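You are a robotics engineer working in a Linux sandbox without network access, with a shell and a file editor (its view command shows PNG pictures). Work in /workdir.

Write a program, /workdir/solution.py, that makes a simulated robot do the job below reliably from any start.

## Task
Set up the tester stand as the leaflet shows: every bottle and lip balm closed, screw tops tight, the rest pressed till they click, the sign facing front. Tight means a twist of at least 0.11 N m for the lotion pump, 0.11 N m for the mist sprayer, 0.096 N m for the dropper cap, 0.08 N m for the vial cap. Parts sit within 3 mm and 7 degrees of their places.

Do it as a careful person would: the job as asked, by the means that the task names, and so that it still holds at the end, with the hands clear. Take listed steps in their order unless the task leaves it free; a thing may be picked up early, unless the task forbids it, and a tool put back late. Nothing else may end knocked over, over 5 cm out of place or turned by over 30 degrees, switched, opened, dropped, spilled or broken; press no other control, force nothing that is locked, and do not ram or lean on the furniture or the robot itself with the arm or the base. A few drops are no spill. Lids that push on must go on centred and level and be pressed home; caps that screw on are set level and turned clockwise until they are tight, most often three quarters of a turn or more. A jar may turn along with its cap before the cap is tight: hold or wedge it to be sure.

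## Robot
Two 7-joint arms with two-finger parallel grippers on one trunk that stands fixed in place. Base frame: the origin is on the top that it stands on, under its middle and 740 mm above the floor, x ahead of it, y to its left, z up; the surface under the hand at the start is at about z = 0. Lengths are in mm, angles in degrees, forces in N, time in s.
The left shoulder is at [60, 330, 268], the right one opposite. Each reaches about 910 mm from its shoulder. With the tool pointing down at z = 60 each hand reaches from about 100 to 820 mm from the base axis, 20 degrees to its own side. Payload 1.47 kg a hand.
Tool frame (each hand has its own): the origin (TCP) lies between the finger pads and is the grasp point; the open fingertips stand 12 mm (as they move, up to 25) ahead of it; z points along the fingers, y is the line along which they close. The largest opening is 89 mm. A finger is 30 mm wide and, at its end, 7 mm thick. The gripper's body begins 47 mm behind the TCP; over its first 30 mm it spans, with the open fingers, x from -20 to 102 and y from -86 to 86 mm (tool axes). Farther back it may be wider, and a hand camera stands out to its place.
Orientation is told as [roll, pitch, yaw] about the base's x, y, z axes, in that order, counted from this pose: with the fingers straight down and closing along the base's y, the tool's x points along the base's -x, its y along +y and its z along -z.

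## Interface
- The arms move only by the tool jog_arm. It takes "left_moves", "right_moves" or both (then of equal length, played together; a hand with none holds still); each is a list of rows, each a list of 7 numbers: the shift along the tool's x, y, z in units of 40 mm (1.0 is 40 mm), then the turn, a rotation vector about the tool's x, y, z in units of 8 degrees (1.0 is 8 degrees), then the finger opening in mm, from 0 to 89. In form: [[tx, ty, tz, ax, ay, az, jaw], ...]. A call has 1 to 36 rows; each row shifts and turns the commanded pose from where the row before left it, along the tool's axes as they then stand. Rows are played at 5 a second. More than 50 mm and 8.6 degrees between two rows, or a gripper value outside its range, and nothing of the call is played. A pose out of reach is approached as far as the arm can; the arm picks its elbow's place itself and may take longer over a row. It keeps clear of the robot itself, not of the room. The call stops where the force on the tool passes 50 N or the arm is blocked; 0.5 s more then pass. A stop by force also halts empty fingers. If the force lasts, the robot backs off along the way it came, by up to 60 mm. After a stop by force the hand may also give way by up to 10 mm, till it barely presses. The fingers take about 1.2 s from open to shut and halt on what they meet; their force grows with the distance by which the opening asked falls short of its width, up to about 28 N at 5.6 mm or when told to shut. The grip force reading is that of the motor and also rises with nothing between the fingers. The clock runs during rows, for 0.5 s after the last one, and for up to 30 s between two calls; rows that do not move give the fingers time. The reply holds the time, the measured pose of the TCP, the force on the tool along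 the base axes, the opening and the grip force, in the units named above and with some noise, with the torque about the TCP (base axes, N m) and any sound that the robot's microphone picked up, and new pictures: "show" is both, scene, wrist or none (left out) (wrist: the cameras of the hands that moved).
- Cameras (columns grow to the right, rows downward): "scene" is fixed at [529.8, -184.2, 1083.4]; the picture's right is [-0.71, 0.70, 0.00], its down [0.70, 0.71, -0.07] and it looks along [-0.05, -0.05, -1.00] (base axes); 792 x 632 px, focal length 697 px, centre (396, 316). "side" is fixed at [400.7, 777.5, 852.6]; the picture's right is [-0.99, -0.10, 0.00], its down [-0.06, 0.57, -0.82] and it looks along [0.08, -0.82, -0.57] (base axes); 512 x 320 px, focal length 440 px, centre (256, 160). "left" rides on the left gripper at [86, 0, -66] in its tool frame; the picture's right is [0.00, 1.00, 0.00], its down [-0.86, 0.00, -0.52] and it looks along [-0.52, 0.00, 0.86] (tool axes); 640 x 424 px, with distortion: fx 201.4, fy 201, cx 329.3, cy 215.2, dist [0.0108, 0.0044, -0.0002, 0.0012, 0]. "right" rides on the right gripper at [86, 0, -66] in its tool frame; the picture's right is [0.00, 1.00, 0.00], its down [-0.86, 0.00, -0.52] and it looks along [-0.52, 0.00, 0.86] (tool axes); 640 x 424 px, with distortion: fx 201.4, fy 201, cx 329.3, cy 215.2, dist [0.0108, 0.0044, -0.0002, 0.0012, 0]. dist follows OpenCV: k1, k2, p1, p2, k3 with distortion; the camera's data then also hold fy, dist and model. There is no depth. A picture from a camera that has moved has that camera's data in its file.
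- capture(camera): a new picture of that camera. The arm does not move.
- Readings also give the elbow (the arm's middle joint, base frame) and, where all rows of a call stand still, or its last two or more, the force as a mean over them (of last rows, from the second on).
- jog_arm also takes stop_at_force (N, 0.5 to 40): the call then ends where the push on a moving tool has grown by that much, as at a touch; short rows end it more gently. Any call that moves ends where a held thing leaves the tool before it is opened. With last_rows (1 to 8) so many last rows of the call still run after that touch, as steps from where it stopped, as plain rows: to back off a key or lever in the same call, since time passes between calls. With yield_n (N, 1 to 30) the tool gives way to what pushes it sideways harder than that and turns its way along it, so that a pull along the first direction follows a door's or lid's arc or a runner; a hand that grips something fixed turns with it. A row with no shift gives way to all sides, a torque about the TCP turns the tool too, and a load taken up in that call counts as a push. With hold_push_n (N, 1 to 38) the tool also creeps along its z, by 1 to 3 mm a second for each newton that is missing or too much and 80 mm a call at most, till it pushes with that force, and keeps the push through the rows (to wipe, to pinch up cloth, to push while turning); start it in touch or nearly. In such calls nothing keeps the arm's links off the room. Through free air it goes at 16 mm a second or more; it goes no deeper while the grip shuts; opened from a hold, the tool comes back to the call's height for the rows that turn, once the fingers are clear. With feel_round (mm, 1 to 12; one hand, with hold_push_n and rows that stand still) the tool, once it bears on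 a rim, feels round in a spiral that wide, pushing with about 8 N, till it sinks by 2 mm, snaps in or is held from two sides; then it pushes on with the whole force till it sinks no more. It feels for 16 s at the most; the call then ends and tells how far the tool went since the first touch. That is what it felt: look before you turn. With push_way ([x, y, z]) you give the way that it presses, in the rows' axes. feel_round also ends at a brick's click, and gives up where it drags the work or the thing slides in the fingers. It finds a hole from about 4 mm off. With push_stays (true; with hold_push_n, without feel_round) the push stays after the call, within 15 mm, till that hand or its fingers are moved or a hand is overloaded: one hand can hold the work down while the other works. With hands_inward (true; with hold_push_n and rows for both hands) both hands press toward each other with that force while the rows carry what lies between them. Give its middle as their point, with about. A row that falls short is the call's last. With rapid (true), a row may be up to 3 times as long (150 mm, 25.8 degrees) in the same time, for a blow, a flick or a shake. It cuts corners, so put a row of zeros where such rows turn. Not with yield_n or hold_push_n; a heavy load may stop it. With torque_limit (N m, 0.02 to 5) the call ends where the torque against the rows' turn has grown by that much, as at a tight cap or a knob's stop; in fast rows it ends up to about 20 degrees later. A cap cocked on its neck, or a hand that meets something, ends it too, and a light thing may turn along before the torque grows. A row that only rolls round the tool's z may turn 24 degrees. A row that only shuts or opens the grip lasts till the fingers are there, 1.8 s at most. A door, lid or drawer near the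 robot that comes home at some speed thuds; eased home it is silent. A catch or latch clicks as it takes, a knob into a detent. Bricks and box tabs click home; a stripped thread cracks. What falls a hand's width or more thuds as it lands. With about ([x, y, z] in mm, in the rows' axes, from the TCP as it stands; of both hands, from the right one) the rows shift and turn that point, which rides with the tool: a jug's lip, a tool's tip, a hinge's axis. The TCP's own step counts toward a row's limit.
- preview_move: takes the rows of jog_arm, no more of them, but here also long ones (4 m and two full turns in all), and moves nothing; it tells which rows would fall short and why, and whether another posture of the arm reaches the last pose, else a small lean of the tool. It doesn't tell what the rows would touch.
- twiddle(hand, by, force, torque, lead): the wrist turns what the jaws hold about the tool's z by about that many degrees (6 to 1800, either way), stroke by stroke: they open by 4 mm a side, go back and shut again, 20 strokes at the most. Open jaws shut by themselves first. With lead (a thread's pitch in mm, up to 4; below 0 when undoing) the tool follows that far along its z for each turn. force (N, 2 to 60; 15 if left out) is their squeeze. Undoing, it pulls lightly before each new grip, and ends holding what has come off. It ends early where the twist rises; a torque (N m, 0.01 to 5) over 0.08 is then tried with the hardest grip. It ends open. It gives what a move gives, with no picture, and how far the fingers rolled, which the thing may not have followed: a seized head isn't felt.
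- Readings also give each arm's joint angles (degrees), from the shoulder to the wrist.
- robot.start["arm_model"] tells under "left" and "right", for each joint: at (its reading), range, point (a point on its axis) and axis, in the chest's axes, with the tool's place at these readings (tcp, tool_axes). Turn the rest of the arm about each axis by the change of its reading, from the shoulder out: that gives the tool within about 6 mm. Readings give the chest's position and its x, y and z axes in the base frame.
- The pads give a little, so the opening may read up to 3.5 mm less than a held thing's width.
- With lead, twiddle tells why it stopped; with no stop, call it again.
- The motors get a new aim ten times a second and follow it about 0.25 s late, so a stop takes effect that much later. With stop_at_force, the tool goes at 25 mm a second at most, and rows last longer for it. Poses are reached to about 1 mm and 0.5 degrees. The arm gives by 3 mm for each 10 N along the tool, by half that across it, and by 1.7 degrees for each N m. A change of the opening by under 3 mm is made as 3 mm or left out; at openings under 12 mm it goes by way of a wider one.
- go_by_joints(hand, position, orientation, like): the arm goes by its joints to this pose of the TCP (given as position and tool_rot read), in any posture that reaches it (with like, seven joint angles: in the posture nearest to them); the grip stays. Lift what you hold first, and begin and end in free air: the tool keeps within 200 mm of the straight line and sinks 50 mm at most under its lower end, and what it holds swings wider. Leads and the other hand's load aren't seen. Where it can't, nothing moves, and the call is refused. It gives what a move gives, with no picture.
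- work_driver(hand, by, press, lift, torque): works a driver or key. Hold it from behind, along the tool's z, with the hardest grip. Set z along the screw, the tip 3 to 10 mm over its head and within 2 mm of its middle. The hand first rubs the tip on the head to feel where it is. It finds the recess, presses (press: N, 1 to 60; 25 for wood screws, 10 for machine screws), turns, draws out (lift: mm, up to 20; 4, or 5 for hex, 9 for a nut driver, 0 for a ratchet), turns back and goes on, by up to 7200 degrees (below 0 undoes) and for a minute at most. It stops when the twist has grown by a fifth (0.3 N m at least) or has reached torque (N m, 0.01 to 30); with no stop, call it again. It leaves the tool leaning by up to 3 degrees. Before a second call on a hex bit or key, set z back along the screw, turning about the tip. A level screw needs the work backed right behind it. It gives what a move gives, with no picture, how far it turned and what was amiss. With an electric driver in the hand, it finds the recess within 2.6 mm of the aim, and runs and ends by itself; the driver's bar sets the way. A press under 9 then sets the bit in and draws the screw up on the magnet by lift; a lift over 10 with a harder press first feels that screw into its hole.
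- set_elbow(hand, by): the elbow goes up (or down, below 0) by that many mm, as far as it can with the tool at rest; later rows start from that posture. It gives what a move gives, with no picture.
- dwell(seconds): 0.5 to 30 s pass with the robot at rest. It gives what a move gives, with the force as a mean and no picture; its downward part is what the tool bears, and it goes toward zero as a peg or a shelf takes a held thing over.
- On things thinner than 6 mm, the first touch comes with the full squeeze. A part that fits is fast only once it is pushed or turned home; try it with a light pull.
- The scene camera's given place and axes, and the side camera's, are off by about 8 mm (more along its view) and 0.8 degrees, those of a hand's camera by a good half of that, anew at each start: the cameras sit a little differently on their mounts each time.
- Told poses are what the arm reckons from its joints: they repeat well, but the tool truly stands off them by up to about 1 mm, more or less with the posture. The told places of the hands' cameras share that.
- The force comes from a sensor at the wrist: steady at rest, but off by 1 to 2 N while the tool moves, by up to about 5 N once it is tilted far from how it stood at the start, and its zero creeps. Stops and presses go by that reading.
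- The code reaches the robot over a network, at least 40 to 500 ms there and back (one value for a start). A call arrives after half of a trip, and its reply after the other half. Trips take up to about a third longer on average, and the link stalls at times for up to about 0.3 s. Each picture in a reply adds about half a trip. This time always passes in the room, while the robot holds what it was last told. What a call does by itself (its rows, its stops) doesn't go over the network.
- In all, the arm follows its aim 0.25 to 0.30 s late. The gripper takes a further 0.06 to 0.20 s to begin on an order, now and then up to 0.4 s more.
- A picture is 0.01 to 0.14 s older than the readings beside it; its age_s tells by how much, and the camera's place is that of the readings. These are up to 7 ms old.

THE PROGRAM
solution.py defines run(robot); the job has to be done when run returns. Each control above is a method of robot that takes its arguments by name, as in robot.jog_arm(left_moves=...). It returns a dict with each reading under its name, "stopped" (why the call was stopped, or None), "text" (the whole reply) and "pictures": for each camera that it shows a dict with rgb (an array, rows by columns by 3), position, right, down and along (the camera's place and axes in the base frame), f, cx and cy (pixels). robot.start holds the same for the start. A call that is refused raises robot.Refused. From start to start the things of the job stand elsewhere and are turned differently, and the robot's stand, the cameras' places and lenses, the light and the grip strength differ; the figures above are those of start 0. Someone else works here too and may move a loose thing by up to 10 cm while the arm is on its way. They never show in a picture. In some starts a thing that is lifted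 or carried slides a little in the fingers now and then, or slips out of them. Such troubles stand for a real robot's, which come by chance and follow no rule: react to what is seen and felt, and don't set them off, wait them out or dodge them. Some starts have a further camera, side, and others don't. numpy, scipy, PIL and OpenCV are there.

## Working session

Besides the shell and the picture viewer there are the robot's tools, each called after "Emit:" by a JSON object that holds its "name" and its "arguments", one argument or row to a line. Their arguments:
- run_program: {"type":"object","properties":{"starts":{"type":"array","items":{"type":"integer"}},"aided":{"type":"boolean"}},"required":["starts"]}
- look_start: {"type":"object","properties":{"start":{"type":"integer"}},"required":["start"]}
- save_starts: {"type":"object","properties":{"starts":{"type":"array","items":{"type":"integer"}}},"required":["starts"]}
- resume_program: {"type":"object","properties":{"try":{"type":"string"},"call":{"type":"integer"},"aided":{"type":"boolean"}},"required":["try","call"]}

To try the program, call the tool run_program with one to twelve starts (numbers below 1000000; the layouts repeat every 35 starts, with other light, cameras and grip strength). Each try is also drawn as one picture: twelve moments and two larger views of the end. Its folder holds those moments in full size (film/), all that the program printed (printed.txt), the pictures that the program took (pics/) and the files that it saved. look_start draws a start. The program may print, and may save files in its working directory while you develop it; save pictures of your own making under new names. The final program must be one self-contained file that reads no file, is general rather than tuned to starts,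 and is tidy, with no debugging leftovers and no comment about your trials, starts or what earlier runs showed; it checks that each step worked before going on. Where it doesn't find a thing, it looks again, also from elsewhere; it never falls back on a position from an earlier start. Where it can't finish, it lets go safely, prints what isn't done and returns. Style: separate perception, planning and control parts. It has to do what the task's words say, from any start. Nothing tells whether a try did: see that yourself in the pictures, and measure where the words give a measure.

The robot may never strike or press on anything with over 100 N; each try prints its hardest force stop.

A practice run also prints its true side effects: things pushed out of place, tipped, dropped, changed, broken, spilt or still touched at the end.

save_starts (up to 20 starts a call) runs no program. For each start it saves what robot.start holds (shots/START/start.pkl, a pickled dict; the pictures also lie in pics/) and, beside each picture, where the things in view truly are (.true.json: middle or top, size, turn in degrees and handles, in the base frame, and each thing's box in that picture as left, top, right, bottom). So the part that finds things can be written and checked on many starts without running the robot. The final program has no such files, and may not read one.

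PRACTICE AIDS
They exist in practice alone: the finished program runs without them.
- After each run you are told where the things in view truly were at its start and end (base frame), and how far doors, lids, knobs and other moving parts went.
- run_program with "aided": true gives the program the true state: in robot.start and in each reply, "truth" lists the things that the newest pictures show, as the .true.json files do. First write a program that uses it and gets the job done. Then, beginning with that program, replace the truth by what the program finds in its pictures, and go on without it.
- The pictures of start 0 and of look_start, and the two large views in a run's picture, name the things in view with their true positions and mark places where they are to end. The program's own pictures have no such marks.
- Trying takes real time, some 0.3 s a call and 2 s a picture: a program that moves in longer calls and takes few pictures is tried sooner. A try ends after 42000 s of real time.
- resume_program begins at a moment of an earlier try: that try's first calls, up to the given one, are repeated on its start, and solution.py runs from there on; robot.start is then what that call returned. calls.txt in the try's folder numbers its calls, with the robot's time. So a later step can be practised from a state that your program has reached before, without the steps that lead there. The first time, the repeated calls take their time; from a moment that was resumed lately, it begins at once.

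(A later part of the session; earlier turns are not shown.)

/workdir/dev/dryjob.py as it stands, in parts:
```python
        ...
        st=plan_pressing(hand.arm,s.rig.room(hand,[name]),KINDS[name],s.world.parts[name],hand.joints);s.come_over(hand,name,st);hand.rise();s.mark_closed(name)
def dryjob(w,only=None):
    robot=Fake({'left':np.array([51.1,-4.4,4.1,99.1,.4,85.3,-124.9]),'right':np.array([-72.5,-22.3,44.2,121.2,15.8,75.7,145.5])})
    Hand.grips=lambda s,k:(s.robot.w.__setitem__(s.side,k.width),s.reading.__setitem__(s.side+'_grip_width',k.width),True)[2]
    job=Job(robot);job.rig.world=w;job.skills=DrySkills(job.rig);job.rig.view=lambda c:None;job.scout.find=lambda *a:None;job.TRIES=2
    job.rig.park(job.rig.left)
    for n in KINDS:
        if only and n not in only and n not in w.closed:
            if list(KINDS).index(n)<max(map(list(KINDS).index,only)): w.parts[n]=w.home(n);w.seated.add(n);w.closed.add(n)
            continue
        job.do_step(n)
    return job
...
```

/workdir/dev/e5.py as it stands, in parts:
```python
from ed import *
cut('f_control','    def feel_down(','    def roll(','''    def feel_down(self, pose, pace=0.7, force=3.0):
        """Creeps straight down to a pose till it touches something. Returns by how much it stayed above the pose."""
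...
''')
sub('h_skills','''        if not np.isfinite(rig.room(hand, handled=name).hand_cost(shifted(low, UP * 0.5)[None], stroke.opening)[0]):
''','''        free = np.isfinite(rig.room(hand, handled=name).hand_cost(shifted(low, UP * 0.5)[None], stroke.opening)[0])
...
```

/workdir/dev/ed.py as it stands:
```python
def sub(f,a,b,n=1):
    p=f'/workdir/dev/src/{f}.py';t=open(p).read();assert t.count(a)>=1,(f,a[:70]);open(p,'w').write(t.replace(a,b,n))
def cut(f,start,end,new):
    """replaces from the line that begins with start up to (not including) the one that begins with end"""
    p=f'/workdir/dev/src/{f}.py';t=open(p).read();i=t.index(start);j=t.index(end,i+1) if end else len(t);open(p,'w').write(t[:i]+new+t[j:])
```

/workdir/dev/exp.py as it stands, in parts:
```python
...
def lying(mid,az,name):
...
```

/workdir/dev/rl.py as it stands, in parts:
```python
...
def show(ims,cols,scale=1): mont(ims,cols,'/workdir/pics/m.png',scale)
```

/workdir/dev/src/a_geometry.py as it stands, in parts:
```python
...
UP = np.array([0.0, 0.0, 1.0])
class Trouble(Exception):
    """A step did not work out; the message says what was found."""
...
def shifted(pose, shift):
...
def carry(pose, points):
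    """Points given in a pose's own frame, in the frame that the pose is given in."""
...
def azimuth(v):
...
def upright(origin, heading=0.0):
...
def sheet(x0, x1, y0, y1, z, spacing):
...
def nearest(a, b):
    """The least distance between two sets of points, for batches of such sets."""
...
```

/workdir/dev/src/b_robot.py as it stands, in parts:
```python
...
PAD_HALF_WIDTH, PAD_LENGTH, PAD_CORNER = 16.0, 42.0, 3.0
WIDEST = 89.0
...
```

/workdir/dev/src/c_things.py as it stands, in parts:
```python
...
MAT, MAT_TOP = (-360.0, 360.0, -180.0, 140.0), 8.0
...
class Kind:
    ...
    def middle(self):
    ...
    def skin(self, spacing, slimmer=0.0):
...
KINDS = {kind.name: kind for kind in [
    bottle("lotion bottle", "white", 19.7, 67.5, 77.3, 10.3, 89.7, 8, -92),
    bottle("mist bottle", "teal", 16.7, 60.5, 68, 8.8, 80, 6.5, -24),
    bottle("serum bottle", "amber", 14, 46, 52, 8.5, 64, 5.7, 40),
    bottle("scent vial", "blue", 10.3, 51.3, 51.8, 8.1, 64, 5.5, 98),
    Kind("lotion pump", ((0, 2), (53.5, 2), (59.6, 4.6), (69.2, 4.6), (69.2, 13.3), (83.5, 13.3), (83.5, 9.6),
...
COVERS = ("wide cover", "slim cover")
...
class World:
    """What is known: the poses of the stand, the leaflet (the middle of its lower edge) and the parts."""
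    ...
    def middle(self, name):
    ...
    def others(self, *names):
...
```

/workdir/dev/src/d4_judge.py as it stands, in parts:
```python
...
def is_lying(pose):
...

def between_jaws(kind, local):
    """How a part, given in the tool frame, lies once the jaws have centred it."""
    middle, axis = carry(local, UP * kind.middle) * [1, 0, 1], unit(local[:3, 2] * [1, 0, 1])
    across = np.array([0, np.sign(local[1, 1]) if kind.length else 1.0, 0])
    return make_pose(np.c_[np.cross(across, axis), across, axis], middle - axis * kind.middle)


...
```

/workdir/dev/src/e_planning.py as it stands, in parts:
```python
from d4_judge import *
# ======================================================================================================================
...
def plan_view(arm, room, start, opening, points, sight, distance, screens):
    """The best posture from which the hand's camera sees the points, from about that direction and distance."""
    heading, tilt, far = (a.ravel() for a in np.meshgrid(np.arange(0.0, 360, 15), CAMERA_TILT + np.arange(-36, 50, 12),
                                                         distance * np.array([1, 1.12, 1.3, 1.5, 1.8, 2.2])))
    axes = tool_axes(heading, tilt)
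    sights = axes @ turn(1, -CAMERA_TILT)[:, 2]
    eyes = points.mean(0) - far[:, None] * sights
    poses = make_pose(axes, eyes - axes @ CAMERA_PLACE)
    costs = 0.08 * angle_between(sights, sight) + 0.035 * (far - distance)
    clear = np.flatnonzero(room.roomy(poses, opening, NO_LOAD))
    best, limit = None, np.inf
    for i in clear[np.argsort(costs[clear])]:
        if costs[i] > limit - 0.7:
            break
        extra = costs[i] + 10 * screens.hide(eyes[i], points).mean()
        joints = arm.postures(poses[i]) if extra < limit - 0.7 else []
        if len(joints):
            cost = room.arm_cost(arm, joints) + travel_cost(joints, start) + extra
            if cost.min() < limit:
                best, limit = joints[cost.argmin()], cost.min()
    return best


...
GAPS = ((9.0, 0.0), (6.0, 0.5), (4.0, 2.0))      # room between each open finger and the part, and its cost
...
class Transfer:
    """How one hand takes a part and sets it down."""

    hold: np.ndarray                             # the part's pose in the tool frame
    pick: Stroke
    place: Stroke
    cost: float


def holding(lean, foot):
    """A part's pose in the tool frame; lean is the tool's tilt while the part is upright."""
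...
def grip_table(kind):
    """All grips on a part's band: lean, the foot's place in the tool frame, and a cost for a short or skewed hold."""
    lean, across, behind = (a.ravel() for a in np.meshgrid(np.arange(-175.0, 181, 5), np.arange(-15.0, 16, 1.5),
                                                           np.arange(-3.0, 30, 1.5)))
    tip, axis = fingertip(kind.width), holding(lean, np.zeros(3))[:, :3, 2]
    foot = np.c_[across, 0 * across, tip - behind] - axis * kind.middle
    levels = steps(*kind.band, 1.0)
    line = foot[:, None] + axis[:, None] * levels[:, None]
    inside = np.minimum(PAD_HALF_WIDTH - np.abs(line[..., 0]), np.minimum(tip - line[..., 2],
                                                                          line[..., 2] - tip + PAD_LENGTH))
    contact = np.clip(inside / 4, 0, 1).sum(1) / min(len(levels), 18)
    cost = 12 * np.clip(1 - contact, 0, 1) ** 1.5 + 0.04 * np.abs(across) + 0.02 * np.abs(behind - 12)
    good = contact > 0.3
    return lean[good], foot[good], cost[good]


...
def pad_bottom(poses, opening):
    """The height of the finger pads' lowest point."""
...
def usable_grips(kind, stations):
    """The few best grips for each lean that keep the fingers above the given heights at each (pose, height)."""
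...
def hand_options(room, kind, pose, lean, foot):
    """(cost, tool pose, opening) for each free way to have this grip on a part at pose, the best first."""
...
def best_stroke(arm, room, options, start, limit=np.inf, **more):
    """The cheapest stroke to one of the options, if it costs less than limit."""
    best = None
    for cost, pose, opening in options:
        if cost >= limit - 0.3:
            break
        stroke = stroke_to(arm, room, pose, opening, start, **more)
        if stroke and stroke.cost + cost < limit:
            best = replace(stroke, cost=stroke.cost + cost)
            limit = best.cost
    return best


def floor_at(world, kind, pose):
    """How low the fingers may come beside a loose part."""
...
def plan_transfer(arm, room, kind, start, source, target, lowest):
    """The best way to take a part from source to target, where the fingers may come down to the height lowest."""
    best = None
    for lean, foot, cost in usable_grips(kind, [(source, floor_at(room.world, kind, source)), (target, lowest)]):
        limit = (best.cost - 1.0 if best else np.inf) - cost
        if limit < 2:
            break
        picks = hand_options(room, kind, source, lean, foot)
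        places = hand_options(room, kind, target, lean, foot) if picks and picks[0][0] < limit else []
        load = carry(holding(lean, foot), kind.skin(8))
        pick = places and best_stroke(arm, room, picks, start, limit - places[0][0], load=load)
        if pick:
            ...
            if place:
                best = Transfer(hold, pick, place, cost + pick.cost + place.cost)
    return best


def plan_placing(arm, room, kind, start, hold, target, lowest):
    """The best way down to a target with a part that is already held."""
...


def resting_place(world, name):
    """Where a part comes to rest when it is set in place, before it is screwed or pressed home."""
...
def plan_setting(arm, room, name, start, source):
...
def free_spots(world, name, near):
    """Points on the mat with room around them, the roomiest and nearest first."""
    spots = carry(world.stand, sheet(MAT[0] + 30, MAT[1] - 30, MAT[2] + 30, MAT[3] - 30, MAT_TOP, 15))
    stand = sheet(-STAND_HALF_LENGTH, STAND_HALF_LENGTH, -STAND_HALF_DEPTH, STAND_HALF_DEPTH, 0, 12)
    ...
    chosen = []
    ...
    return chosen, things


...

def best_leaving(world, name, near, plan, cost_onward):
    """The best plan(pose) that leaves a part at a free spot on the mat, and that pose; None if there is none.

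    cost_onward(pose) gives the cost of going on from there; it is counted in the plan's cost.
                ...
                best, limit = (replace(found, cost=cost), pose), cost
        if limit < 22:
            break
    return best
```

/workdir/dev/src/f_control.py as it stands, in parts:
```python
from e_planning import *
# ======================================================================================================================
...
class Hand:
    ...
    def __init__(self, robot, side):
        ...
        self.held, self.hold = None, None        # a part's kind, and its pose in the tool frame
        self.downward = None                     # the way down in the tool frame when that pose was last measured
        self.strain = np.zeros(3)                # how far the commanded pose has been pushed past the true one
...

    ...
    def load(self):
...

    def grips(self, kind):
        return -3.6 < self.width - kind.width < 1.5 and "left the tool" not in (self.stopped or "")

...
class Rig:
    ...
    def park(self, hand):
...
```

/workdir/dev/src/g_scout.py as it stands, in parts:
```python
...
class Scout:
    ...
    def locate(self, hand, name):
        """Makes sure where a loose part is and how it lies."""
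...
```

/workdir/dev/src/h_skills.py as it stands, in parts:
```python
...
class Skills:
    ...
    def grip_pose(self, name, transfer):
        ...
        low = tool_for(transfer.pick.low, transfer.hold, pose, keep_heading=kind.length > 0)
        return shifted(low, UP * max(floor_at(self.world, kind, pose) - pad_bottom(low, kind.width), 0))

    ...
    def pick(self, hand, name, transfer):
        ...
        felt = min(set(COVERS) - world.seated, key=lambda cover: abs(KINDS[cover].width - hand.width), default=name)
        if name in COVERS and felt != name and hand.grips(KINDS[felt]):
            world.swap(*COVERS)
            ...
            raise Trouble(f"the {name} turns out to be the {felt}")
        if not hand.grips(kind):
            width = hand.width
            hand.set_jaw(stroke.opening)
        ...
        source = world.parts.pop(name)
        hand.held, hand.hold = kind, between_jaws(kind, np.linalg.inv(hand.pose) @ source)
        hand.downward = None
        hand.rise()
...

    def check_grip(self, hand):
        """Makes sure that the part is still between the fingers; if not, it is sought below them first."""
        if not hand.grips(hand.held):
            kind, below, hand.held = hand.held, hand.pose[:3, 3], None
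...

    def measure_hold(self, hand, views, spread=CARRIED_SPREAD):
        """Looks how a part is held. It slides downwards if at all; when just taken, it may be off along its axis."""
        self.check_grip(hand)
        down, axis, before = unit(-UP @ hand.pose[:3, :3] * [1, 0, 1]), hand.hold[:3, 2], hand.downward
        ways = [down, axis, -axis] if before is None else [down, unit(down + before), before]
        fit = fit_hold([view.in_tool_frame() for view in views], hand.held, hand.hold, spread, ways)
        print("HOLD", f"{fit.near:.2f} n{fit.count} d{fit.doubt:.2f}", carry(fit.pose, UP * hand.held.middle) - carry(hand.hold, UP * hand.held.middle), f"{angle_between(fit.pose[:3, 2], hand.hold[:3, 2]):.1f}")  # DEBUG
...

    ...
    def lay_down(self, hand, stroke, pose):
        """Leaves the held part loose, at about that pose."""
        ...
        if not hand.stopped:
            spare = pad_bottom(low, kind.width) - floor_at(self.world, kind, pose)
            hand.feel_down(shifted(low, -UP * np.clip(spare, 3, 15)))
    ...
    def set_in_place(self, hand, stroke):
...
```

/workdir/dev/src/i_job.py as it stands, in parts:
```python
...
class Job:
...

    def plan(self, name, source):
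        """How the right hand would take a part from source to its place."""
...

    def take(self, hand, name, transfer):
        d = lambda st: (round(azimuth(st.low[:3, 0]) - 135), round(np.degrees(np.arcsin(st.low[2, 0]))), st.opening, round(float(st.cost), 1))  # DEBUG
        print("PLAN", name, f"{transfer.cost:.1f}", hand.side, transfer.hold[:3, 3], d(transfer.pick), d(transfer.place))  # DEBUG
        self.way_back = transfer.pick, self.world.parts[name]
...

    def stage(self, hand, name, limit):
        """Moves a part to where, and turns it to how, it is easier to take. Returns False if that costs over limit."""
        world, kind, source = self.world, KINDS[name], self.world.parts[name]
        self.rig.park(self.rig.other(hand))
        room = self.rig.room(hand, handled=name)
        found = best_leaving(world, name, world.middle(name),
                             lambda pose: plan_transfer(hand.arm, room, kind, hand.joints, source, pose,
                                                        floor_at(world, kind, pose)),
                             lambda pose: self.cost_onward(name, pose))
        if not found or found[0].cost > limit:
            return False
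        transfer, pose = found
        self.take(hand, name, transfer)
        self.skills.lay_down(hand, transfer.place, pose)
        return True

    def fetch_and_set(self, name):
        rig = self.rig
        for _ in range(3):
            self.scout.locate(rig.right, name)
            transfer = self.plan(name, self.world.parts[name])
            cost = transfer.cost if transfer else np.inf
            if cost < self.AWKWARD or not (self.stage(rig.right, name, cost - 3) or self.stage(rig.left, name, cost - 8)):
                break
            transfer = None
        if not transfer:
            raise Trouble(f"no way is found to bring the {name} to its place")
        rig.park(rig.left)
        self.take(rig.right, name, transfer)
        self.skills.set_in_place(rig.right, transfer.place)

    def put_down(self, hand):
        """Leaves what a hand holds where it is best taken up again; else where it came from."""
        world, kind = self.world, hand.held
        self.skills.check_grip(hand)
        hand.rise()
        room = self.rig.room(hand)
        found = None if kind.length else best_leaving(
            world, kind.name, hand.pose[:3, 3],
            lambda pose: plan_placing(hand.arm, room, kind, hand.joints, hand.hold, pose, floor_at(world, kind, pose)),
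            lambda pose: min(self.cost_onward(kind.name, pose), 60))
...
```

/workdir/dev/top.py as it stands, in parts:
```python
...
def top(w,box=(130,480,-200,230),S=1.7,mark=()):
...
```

```bash
cd /workdir/dev; cat > a1.py <<'E'
from top import *
ims=[]
for f,name in(('hard0_loti','lotion pump'),('hard0_drop','dropper cap'),('hard3_roll','roller insert'),('hard5_drop','dropper cap')):
    w=World(**pickle.load(open(f'worlds/{f}.pkl','rb')));ims.append(top(w,(70,440,-190,230),1.5,mark=[name]))
show(ims,2)
E
python a1.py; sed -n 1,125p src/b_robot.py | grep -v "^$" | head -70
```

```text
from a_geometry import *
# ======================================================================================================================
# MODELS: the robot
# ======================================================================================================================
PAD_HALF_WIDTH, PAD_LENGTH, PAD_CORNER = 16.0, 42.0, 3.0
WIDEST = 89.0
SHOULDER = np.array([60.0, 330.0, 268.0])
TRUNK = ((95.0, 200.0), (50.0, 2000.0))           # radius and top of its foot and of its pole
CAMERA_PLACE = np.array([86.0, 0.0, -66.0])
CAMERA_TILT = 31.0                               # tool tilt at which the hand's camera looks straight down
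def fingertip(opening):
    """How far the fingertips stand ahead of the TCP."""
    return np.sqrt(55.0 ** 2 - (opening / 2 - 9) ** 2) - 30
@lru_cache(maxsize=None)
def hand_points(opening):
    """Points on the fingers, and on the rest of the hand, in the tool frame."""
    tip, inner = fingertip(opening), opening / 2
    root, knuckle_y, knuckle_z = tip - PAD_LENGTH, 53 + 0.42 * opening, tip - 68 - 0.15 * opening
    edge, flat = PAD_HALF_WIDTH, PAD_HALF_WIDTH - PAD_CORNER
    finger = np.vstack([box(-edge, edge, inner, inner + 7, root, tip - PAD_CORNER, 7),
                        sheet(-flat, flat, inner, inner + 7, tip, 4),
                        box(-8, 8, inner + 7, inner + 13, root, tip - 8, 7)])
    link = np.vstack([block((-14, 14, inner + 1, inner + 14, root), (-14, 14, 30, knuckle_y - 9, knuckle_z + 9), 10),
                      block((-8, 8, 45, knuckle_y, knuckle_z), (-8, 8, 45, 53, knuckle_z - 25), 10)])
    body = np.vstack([block((-21, 21, -50, 50, -47), (-38, 38, -53, 53, -135), 14),
                      box(-58, -30, -18, 18, -128, -79, 12),
                      block((93, 97, -21, 21, -61), (75, 117, -21, 21, -92), 10),
                      box(75, 80, -21, 21, -80, -72, 10),
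                      block((80, 90, -10, 10, -90), (36, 46, -10, 10, -120), 14),
                      lathe([(-200, 46), (-135, 46)], 20)])
    return np.vstack([finger, finger * [1, -1, 1]]), np.vstack([link, link * [1, -1, 1], body])
class Arm:
    """Kinematics of one arm. Joint angles may come in batches."""
    LOW = np.array([-175.0, -116, -175, -3, -175, -95, -175])
    HIGH = np.array([175.0, 118, 175, 181, 175, 178, 175])
    UPPER, FORE, HAND = np.array([[52.5, 0, 293], [-77.5, 0, 342.5], [-76, 0, 247]])
    FLIP = np.diag([-1.0, -1.0, 1.0])
    ELBOW_BALL, WRIST_BALL, HAND_BALL = 6, 16, 20                  # where these begin in the string of balls
    def __init__(self, side):
        self.side = side
        self.sign = 1 if side == "right" else -1
        self.shoulder = SHOULDER * [1, -self.sign, 1]
        self.refused = []                        # postures that the robot would not go to
    def chain(self, joints):
        """Axes of the seven links, then the places of elbow, wrist and TCP."""
        links = []
        for i in range(7):
            step = turn(1, joints[..., i]) if i % 2 else turn(2, self.sign * joints[..., i])
            links.append(links[-1] @ step if links else step)
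        elbow = self.shoulder + links[2] @ self.UPPER
        wrist = elbow + links[3] @ self.FORE
        return links, elbow, wrist, wrist + links[5] @ self.HAND
    def tool(self, joints):
        links, _, _, tcp = self.chain(joints)
        return make_pose(links[6] @ self.FLIP, tcp)
    def balls(self, joints):
        """Centres of a string of balls, each about 46 mm in radius, that fill the arm from shoulder to fingers."""
        links, elbow, wrist, tcp = self.chain(joints)
        return np.concatenate([carry(make_pose(axes, origin), centres) for axes, origin, centres in (
            (links[1], self.shoulder, [(0, 0, 0), (0, 80, 0), (0, 80, 70), (0, 75, 135), (0, 0, 150), (0, 0, 225)]),
            (links[3], elbow, [(0, 25, 0), (0, -30, 0), (0, -85, 0), (-40, -80, 48), (-77, -70, 95), (-77, 0, 95),
                               (-77, 0, 155), (-77, 0, 210)]),
            (links[4], wrist, [(0, -45, -95), (0, -45, -45), (0, -40, 0), (0, 25, 0)]),
            (links[6] @ self.FLIP, tcp, [(0, 0, -250), (0, 0, -190), (0, 0, -130), (75, 0, -80), (0, 0, -70),
                                         (0, 0, -20)]))], -2)
    def slack(self, joints):
        """Degrees left to the nearest joint limit."""
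        return np.minimum(joints - self.LOW, self.HIGH - joints).min(-1)
    def postures(self, pose):
        """Joint angles that reach a pose, sampled over the arm's free motion."""
```

View /workdir/pics/m.png

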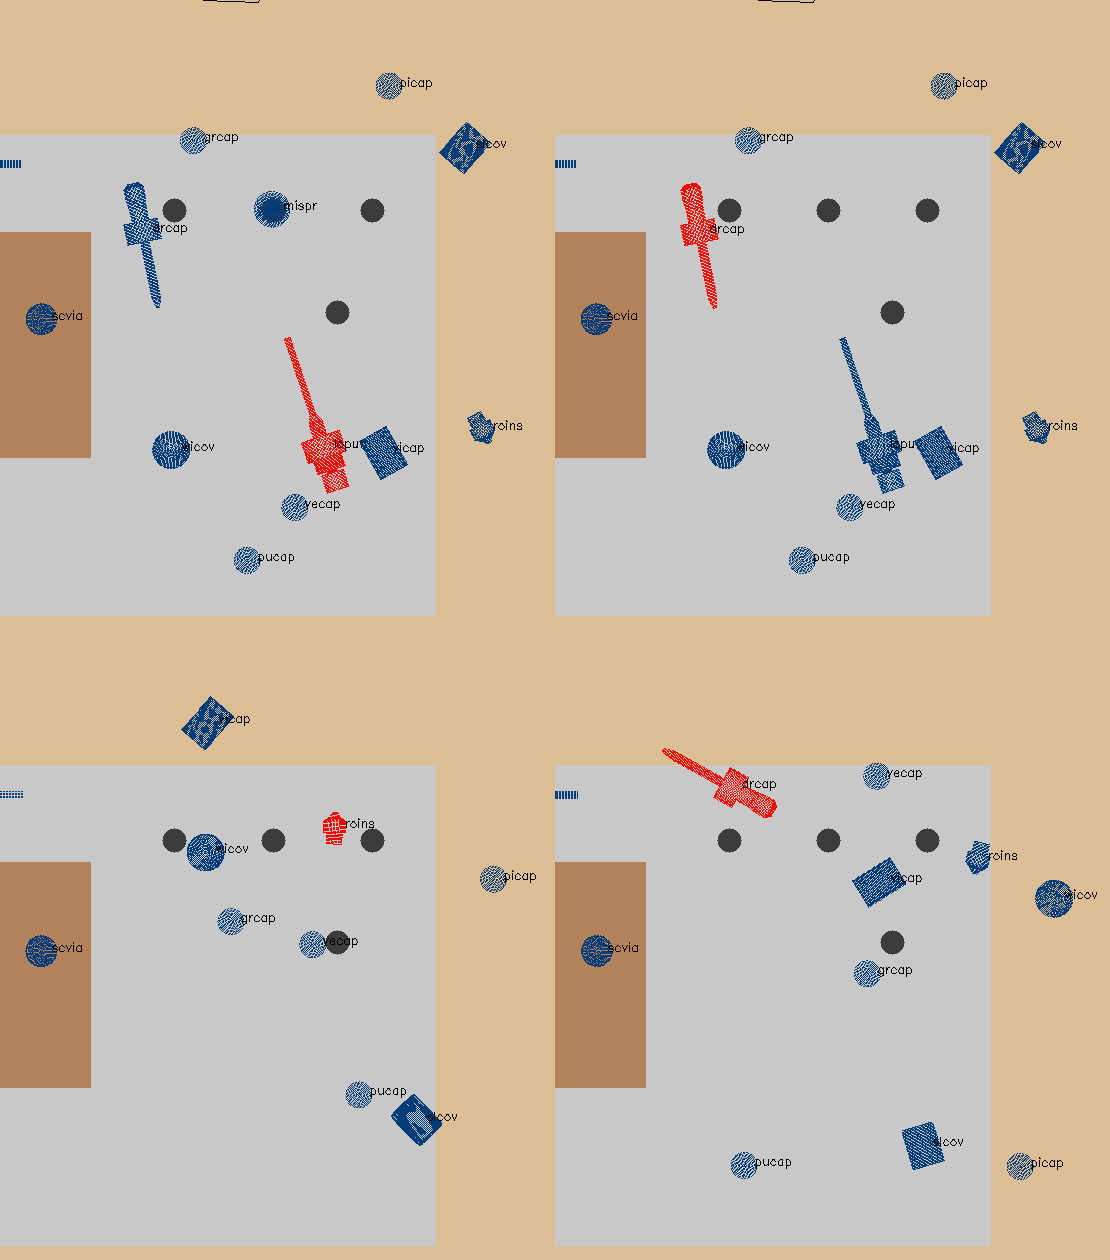

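```bash
cd /workdir/dev; python - <<'E'
from ed import *
sub('e_planning','''    hold: np.ndarray                             # the part's pose in the tool frame
    pick: Stroke''','''    hold: np.ndarray                             # the part's pose in the tool frame
    span: float                                  # its width between the fingers
    pick: Stroke''')
sub('e_planning','''    good = contact > 0.3
    return''','''    stouter = kind.skin(2.0)[kind.skin(2.0)[:, 1] > kind.width / 2 + 0.5]
    x, _, z = carry(holding(lean, foot), stouter[::len(stouter) // 150 + 1]).transpose(2, 0, 1)
    good = (contact > 0.3) & ((np.abs(x) > PAD_HALF_WIDTH + 2) | (z > tip + 2)).all(1)
    return''')
sub('e_planning','''best = Transfer(hold, pick, place,''','''best = Transfer(hold, kind.width, pick, place,''')
sub('e_planning','''def plan_placing(''','''@lru_cache(maxsize=None)
def makeshifts(kind):
    """Stand-ins for a lying part whose band cannot be reached, each with the cost of taking it that way.

    They are the part with another straight stretch for its band, and a block that is gripped by the part's two ends.
    """
    found, stoutest = [], 2 * max(radius for _, radius in kind.profile)
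    for (z0, r0), (z1, r1) in zip(kind.profile, kind.profile[1:]):
        cuts = np.linspace(z0, z1, int((z1 - z0) / 24) + 2).tolist()
        found += [(replace(kind, band=band), 3.0 if r0 > 4 else 7.0) for band in zip(cuts, cuts[1:])
                  if z1 - z0 > 7 and abs(r1 - r0) < 0.7 and abs(np.mean(band) - kind.middle) > 9]
    if kind.height < WIDEST - 2 * GAPS[0][0]:
        found.append((replace(kind, profile=((0, kind.height / 2), (stoutest, kind.height / 2)), length=stoutest,
                              band=(0.25 * stoutest, 0.75 * stoutest)), 3.0))
    return sorted(found, key=lambda option: option[1])


def plan_shifting(arm, room, kind, shape, start, source, target):
    """The best way to move a loose part to another place, gripping it as shape: itself, or one of its makeshifts."""
    ends = source, target
    if shape is not kind and not is_lying(target):
        return None
    if shape.length and not kind.length:
        ends = [upright(carry(pose, UP * kind.height / 2) - UP * shape.height / 2, azimuth(pose[:3, 2]) - 90)
                for pose in ends]
    transfer = plan_transfer(arm, room, shape, start, *ends, floor_at(room.world, shape, ends[1]))
    return transfer and replace(transfer, hold=np.linalg.inv(transfer.pick.low) @ source)


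def plan_placing(''')
sub('e_planning','''spots = carry(world.stand, sheet(MAT[0] + 30, MAT[1] - 30, MAT[2] + 30, MAT[3] - 30, MAT_TOP, 15))''','''spots = carry(world.stand, sheet(*(MAT + np.array([42, -42, 42, -42])), MAT_TOP, 15))''')
sub('e_planning','''def best_leaving(world, name, near, plan, cost_onward):
    """The best plan(pose) that leaves a part at a free spot on the mat, and that pose; None if there is none.
''','''def best_leaving(world, name, near, plan, cost_onward, limit=np.inf):
    """The best plan(pose) that leaves a part at a free spot on the mat, and that pose; None if none is within limit.
''')
sub('e_planning','''    best, limit = None, np.inf
    spots, things = free_spots''','''    best = None
    spots, things = free_spots''')
sub('e_planning','''        if limit < 22:
            break
    return best''','''        if best and limit < 22:
            break
    return best''')

sub('f_control','''        self.downward = None ''','''        self.span = 0.0                          # its width between the fingers
        self.downward = None ''')
sub('f_control','''    def grips(self, kind):
        return -3.6 < self.width - kind.width < 1.5 and''','''    def grips(self, span):
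        return -min(3.6, 0.6 * span) < self.width - span < 1.5 and''')
sub('h_skills','''pad_bottom(low, kind.width), 0))''','''pad_bottom(low, transfer.span), 0))''')
sub('h_skills','''hand.grips(KINDS[felt])''','''hand.grips(KINDS[felt].width)''')
sub('h_skills','''        if name in COVERS and felt != name and''','''        if name in COVERS and felt != name and transfer.span == kind.width and''')
sub('h_skills','''        if not hand.grips(kind):
            width = hand.width''','''        if not hand.grips(transfer.span):
            width = hand.width''')
sub('h_skills','''        hand.held, hand.hold = kind, between_jaws(kind, np.linalg.inv(hand.pose) @ source)
        hand.downward = None''','''        hand.held, hand.hold = kind, between_jaws(kind, np.linalg.inv(hand.pose) @ source)
        hand.span, hand.downward = transfer.span, None''')
sub('h_skills','''if not hand.grips(hand.held):''','''if not hand.grips(hand.span):''')
sub('h_skills','''        self.check_grip(hand)
        down, axis, before''','''        self.check_grip(hand)
        if is_endwise(hand.hold):
            return
        down, axis, before''')
sub('h_skills','''spare = pad_bottom(low, kind.width) - floor_at''','''spare = pad_bottom(low, hand.span) - floor_at''')
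sub('h_skills','''            if not hand.grips(kind):
                raise Trouble(f"the fingers do not find''','''            if not hand.grips(kind.width):
                raise Trouble(f"the fingers do not find''')
sub('d4_judge','''def between_jaws(kind, local):
    """How a part, given in the tool frame, lies once the jaws have centred it."""
''','''def is_endwise(hold):
    return abs(hold[1, 2]) > 0.7


def between_jaws(kind, local):
    """How a part, given in the tool frame, lies once the jaws have centred it."""
    if is_endwise(local):
        return shifted(local, carry(local, UP * kind.height / 2) * [0, -1, 0])
''')
cut('i_job','''    def plan(self, name, source):''','''    def take(''','''    def plan(self, name, source, without=()):
        """How the right hand would take a part from source to its place; without names parts to leave out."""
        hand, there = self.rig.right, resting_place(self.world, name)
        room = self.rig.room(hand, [name, *without], [(name, source), (name, there)], handled=name)
        return plan_setting(hand.arm, room, name, hand.joints, source)

    def cost_onward(self, name, pose, without=()):
        transfer = self.plan(name, pose, without)
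        return transfer.cost if transfer else np.inf

''')
cut('i_job','''    def stage(self''','''    def put_down(''','''    def stage(self, hand, name, limit):
        """Moves a part to where, and turns it to how, it is easier to take. Returns False if that costs over limit."""
        world, kind, source = self.world, KINDS[name], self.world.parts[name]
        self.rig.park(self.rig.other(hand))
        room, best = self.rig.room(hand, handled=name), None
        for shape, extra in [(kind, 0.0), *(makeshifts(kind) if is_lying(source) else [])]:
            plan = partial(plan_shifting, hand.arm, room, kind, shape, hand.joints, source)
            if limit - extra > self.AWKWARD - 6 and can_grip(room, kind, shape, source):
                found = best_leaving(world, name, world.middle(name), plan, partial(self.cost_onward, name), limit - extra)
                best, limit = (found, found[0].cost + extra) if found else (best, limit)
        if best:
            self.take(hand, name, best[0])
            self.skills.lay_down(hand, best[0].place, best[1])
        return bool(best)

    def clear_beside(self, name, cost):
        """Moves a neighbour away, if a part is then taken for much less than cost. Tells whether it did."""
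        world, pose = self.world, self.world.parts[name]
        gaps = {other: nearest(carry(pose, KINDS[name].skin(6)), carry(its_pose, KINDS[other].skin(6)))
                for other, its_pose in world.others(name, "sign", *world.seated, *world.missing)}
        costs = {other: self.cost_onward(name, pose, [other]) for other in gaps if gaps[other] < 40}
        for other in sorted(costs, key=lambda other: (costs[other], gaps[other])):
            if costs[other] + 10 <= cost:
                self.scout.locate(self.rig.right, other)
                if any(self.stage(hand, other, 2 * self.AWKWARD + 10) for hand in self.rig.hands[::-1]):
                    return True
        return False

    def fetch_and_set(self, name):
        rig = self.rig
        for _ in range(4):
            self.scout.locate(rig.right, name)
            cost = self.cost_onward(name, self.world.parts[name])
            if cost < self.AWKWARD or not (self.stage(rig.right, name, cost - 3) or self.stage(rig.left, name, cost - 8)
                                           or self.clear_beside(name, cost)):
                break
        rig.park(rig.left)
        transfer = self.plan(name, self.world.parts[name])
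        if not transfer:
            raise Trouble(f"no way is found to bring the {name} to its place")
        self.take(rig.right, name, transfer)
        self.skills.set_in_place(rig.right, transfer.place)

''')
sub('i_job','''found = None if kind.length else best_leaving(''','''found = None if kind.length or hand.span != kind.width else best_leaving(''')
cut('e_planning','''def plan_shifting(''','''def plan_placing(''','''def stand_in_pose(kind, shape, pose):
    if shape.length == kind.length:
        return pose
    return upright(carry(pose, UP * kind.height / 2) - UP * shape.height / 2, azimuth(pose[:3, 2]) - 90)


def can_grip(room, kind, shape, pose):
    """Whether there is room for the hand to grip a loose part as shape: itself, or one of its makeshifts."""
    pose = stand_in_pose(kind, shape, pose)
    return any(hand_options(room, shape, pose, lean, foot)
               for lean, foot, _ in usable_grips(shape, [(pose, floor_at(room.world, shape, pose))]))


def plan_shifting(arm, room, kind, shape, start, source, target):
    """The best way to move a loose part to another place, gripping it as shape. A makeshift leaves it lying."""
    if shape is not kind and not is_lying(target):
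        return None
    ends = [stand_in_pose(kind, shape, pose) for pose in (source, target)]
    transfer = plan_transfer(arm, room, shape, start, *ends, floor_at(room.world, shape, ends[1]))
    return transfer and replace(transfer, hold=np.linalg.inv(transfer.pick.low) @ source)


''')
E
head -16 src/a_geometry.py; grep -n "def nearest" -A6 src/a_geometry.py; grep -n "def upright" -A4 src/a_geometry.py;  cat dry.py | head -40
```

```text
"""Sets up the tester stand with a two-armed robot.

The file has five parts: models (geometry, robot, things), perception, planning, control and the job itself.
Lengths are in mm, angles in degrees, poses are 4 x 4 matrices in the robot's base frame.
"""
from copy import copy
from dataclasses import dataclass, field, replace
from functools import cached_property, lru_cache

import cv2
import numpy as np
from scipy.optimize import linear_sum_assignment
from scipy.spatial.transform import Rotation

# ======================================================================================================================
# MODELS: geometry
161:def nearest(a, b):
162-    """The least distance between two sets of points, for batches of such sets."""
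163-    squares = np.sum(a ** 2, -1)[..., None] + np.sum(b ** 2, -1)[..., None, :] - 2 * a @ b.swapaxes(-1, -2)
164-    return np.sqrt(np.maximum(squares.min((-1, -2)), 0))
165-
166-
167-def gap_to_segment(points, a, b):
79:def upright(origin, heading=0.0):
80-    return make_pose(turn(2, heading), origin)
81-
82-
83-def along(origin, axis):
"""Development only: python dry.py RUN runs solution.py on a kinematic stand-in from the end of that run."""
import sys,os,runpy,re;sys.path.insert(0,'/workdir/dev')
from harness import *
from b_robot import *
class Fake:
    class Refused(Exception):pass
    def __init__(s,q):
        s.q=q;s.w={'left':45.,'right':45.};s.arm={h:Arm(h) for h in q};s.start=s.rd()
    def rd(s):
        r={'t':0,'stopped':None,'text':'','pictures':{}}
        for h in s.q:
            T=s.arm[h].tool(s.q[h]);r.update({h+'_position':T[:3,3],h+'_tool_rot':roll_pitch_yaw(T[:3,:3]@tool_axes(180.,0.).T),h+'_joint angles':s.q[h],h+'_grip_width':s.w[h],h+'_grip_force':0,h+'_contact_force':[0,0,0],h+'_moment':[0,0,0]})
        return r
    def go_by_joints(s,hand,position,orientation,like): s.q[hand]=np.array(like);return s.rd()
    def dwell(s,**k):return s.rd()
    def twiddle(s,**k):return s.rd()
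    def capture(s,camera):return{'pictures':{camera:{}}}
    def jog_arm(s,**k):
        for h in s.q:
            if h+'_moves' not in k:continue
            T=s.arm[h].tool(s.q[h]);P=[];assert 1<=len(k[h+'_moves'])<=36
            for r in k[h+'_moves']:
                r=np.array(r);assert np.linalg.norm(r[:3])*40<=50 and np.linalg.norm(r[3:6])*8<=(24 if np.abs(r[:5]).max()<1e-6 else 8.6),r
                T=T@make_pose(Rotation.from_rotvec(r[3:6]*8,degrees=True).as_matrix(),r[:3]*40);P.append(T);s.w[h]=r[6] or 20
            tr,ok=s.arm[h].follow(s.q[h][None],P);s.q[h]=tr[0,-1]
            if not ok[0] or s.arm[h].slack(tr).min()<0:print('!!! jog leaves the reach',s.q[h])
        return s.rd()
if __name__=='__main__':
    r=load(sys.argv[1]);r=[p for p in r if p['n']<=(int(sys.argv[2]) if len(sys.argv)>2 else 1e9)][-1]['reading'];os.chdir('/tmp')
    try: runpy.run_path('/workdir/solution.py')['run'](Fake({h:np.array(r[h+'_joint angles']) for h in('left','right')}))
    finally:
        sys.stdout=sys.__stdout__;print(''.join(l[:200].rstrip()+'\n' for l in open('out.txt') if not l.startswith('#')))
```

```bash
cd /workdir/dev; python - <<'E'
from ed import *
sub('a_geometry','import cached_property, lru_cache','import cached_property, lru_cache, partial')
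cut('i_job','''    def fetch_and_set(''','''        if not transfer:''','''    def fetch_and_set(self, name):
        rig = self.rig
        for moves_left in range(4, -1, -1):
            self.scout.locate(rig.right, name)
            transfer = self.plan(name, self.world.parts[name])
            cost = transfer.cost if transfer else np.inf
            if not (moves_left and cost > self.AWKWARD and (
                    self.stage(rig.right, name, cost - 3) or self.stage(rig.left, name, cost - 8)
                    or self.clear_beside(name, cost))):
                break
''')
sub('i_job','''        self.take(rig.right, name, transfer)
        self.skills.set_in''','''        rig.park(rig.left)
        self.take(rig.right, name, transfer)
        self.skills.set_in''')
sub('i_job','''hand.side, transfer.hold[:3, 3], d(''','''hand.side, f"span{transfer.span:.0f}", transfer.hold[:3, 3], d(''')
E
sed -i "s/Hand.grips=lambda s,k:.*/Hand.grips=lambda s,k:(s.robot.w.__setitem__(s.side,k),s.reading.__setitem__(s.side+'_grip_width',k),s.held or not any(k==KINDS[c].width for c in COVERS) or sys._getframe(1).f_lineno!=FELT)[2]/" dryjob.py
sed -i "s/^def dryjob(w,only=None):/FELT=next(i+1 for i,l in enumerate(open('\/workdir\/dev\/src\/h_skills.py')) if 'KINDS[felt].width' in l)\ndef dryjob(w,only=None):/" dryjob.py
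cat > a1.py <<'E'
from dryjob import *
for f,name in(('hard0_loti','lotion pump'),('hard0_drop','dropper cap'),('hard3_roll','roller insert'),('hard5_drop','dropper cap'))[int(sys.argv[1])::2]:
    w=World(**pickle.load(open(f'worlds/{f}.pkl','rb')));t=time.process_time();dryjob(w,[name]);print(f,name in w.closed,f'{time.process_time()-t:.0f}s',flush=True)
E
(python a1.py 0 > /tmp/o1 2>&1 & python a1.py 1 > /tmp/o2 2>&1; wait); cat /tmp/o1 /tmp/o2 | cut -c1-200
```

```text
STEP lotion pump
LOCATE lotion pump set() [286.  -68.4  21.4] [0. 0. 0.] h64 t90
PLAN lotion pump 17.5 right span9 [-50.9   0.   15.8] (-71, 0, 27, 4.2) (-90, 0, 27, 3.8)
LOCATE lotion pump set() [229.3  -5.2  21.3] [0. 0. 0.] h45 t90
PLAN lotion pump 5.7 right span27 [-83.1  -0.   33.7] (-90, -10, 45, 1.0) (-225, 80, 45, 1.7)
ARC lotion pump 180 2.2
hard0_loti True 6s
STEP roller insert
LOCATE roller insert set() [293.1  98.6  15.5] [0. 0. 0.] h-138 t90
PLAN roller insert 22.5 right span21 [12.  10.5 20.5] (-3, -10, 39, 10.8) (0, -10, 39, 1.7)
LOCATE roller insert set() [ 155.3 -138.    15.5] [0. 0. 0.] h-135 t90
PLAN roller insert 9.5 right span15 [-23.2   0.   20.5] (-270, 0, 33, 0.6) (-225, 90, 33, 4.0)
hard3_roll True 25s
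STEP dropper cap
LOCATE dropper cap set() [166.2  75.3  19.2] [0. 0. 0.] h-123 t90
PLAN dropper cap 14.2 right span6 [-16.3  -0.   17.3] (-258, 10, 24, 4.6) (-225, 10, 24, 0.3)
LOCATE dropper cap set() [214.5   9.5  19.4] [0. 0. 0.] h-90 t90
PLAN dropper cap 8.4 right span23 [-59.2   0.   17.4] (-225, 0, 35, 1.7) (-245, 90, 41, 3.9)
ARC dropper cap 180 2.6
hard0_drop True 22s
STEP dropper cap
LOCATE dropper cap set() [187.4 124.9  19.4] [0. 0. 0.] h106 t90
PLAN dropper cap 19.3 right span6 [16.6  0.  17.2] (-209, 0, 24, 9.2) (-45, 0, 24, 1.3)
LOCATE dropper cap set() [199.7   9.5  19.4] [0. 0. 0.] h-90 t90
PLAN dropper cap 8.3 right span23 [-59.2  -0.   17.4] (-225, 0, 41, 1.5) (-245, 90, 41, 4.1)
ARC dropper cap 180 3.1
hard5_drop True 19s
```

```bash
cd /workdir/runs; for s in 0 1 2 3 4 5 8 13; do awk -v s=$s '/^#[0-9]+ [0-9]+s/{last=$0} /no free way|fell short|stopped on its way|Refused|refused/{print s": "substr($0,1,110)" <- "substr(last,1,112)}' 031_start$s/out.txt; done | cut -c1-240 | awk '{k=$1 $2 $3 $4 $5 $6 $7 $8; c[k]++; if(c[k]<=3) print}' | head -40
```

```text
1: Trouble: the right arm finds no free way. <- #1337 2078s R jog2  p[233.1,-185.4,122.0] r[-0,55,75] F[-2.3,0.3,0.2] M[-0.040,-0.200,0.350] w34.8 g0 
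1: Trouble: the right arm finds no free way. <- #1354 2102s R jog2  p[211.1,-254.2,89.8] r[0,-15,-130] F[-0.7,0.5,0.1] M[-0.110,-0.100,0.110] w17.1 g28 
1: A view is left out: the right arm finds no free way. <- #1362 2113s R jog1  p[209.1,-257.3,88.9] r[-0,-16,-130] F[-0.8,0.7,0.4] M[-0.130,-0.120,0.120] w55.7 g0 
1: A view is left out: the right arm finds no free way. <- #1362 2113s R jog1  p[209.1,-257.3,88.9] r[-0,-16,-130] F[-0.8,0.7,0.4] M[-0.130,-0.120,0.120] w55.7 g0 
4: Trouble: the right arm was stopped on its way (stopped (right hand): the arm was blocked (forearm on something <- #409 808s R go_by_j dq95 q[-97,54,107,161,-78,47,-100]  p[387.3,-205.2,106.6] r[12,-16,-10] F[0.7,-0.5,-0.2] M[0
4: Putting down: the right arm was stopped on its way (stopped (right hand): the arm was blocked (forearm on some <- #437 860s R go_by_j dq116 q[-100,53,118,166,-106,59,100]  p[428.7,-239.7,148.0] r[2,45,174] F[1.6,-1.1,-0.7] M[0
5: Trouble: the right arm was stopped on its way (stopped (right hand): the held thing left the tool; the command <- #749 1322s R go_by_j dq82 q[-3,45,-2,68,-10,54,-135]  p[772.4,-417.3,146.7] r[1,-16,-44] F[1.5,2.6,0.9] M[-0.220
5: Trouble: the right hand did not get where it was sent (it fell short). <- #899 1534s R jog15  p[609.5,-379.4,120.4] r[0,38,-110] F[4.6,11.3,20.2] M[-1.350,1.090,-0.240] w17.2 g27 
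8: Trouble: the right arm finds no free way. <- #151 226s R jog2  p[251.3,-323.9,80.6] r[-0,-20,-170] F[-0.3,-1.0,-0.3] M[0.130,-0.070,-0.050] w26.8 g28 
13: A view is left out: the right arm finds no free way. <- #1616 2541s R jog1  p[216.4,-152.5,67.4] r[1,22,-59] F[-1.1,-0.1,-0.8] M[0.070,-0.120,-0.070] w56.4 g0 the right
13: A view is left out: the right arm finds no free way. <- #1616 2541s R jog1  p[216.4,-152.5,67.4] r[1,22,-59] F[-1.1,-0.1,-0.8] M[0.070,-0.120,-0.070] w56.4 g0 the right
13: Trouble: the right arm finds no free way. <- #1618 2546s R jog2  p[225.5,-146.8,78.9] r[1,21,-59] F[-0.2,-0.5,-0.7] M[0.120,0.000,-0.040] w35.1 g0 the right 
```

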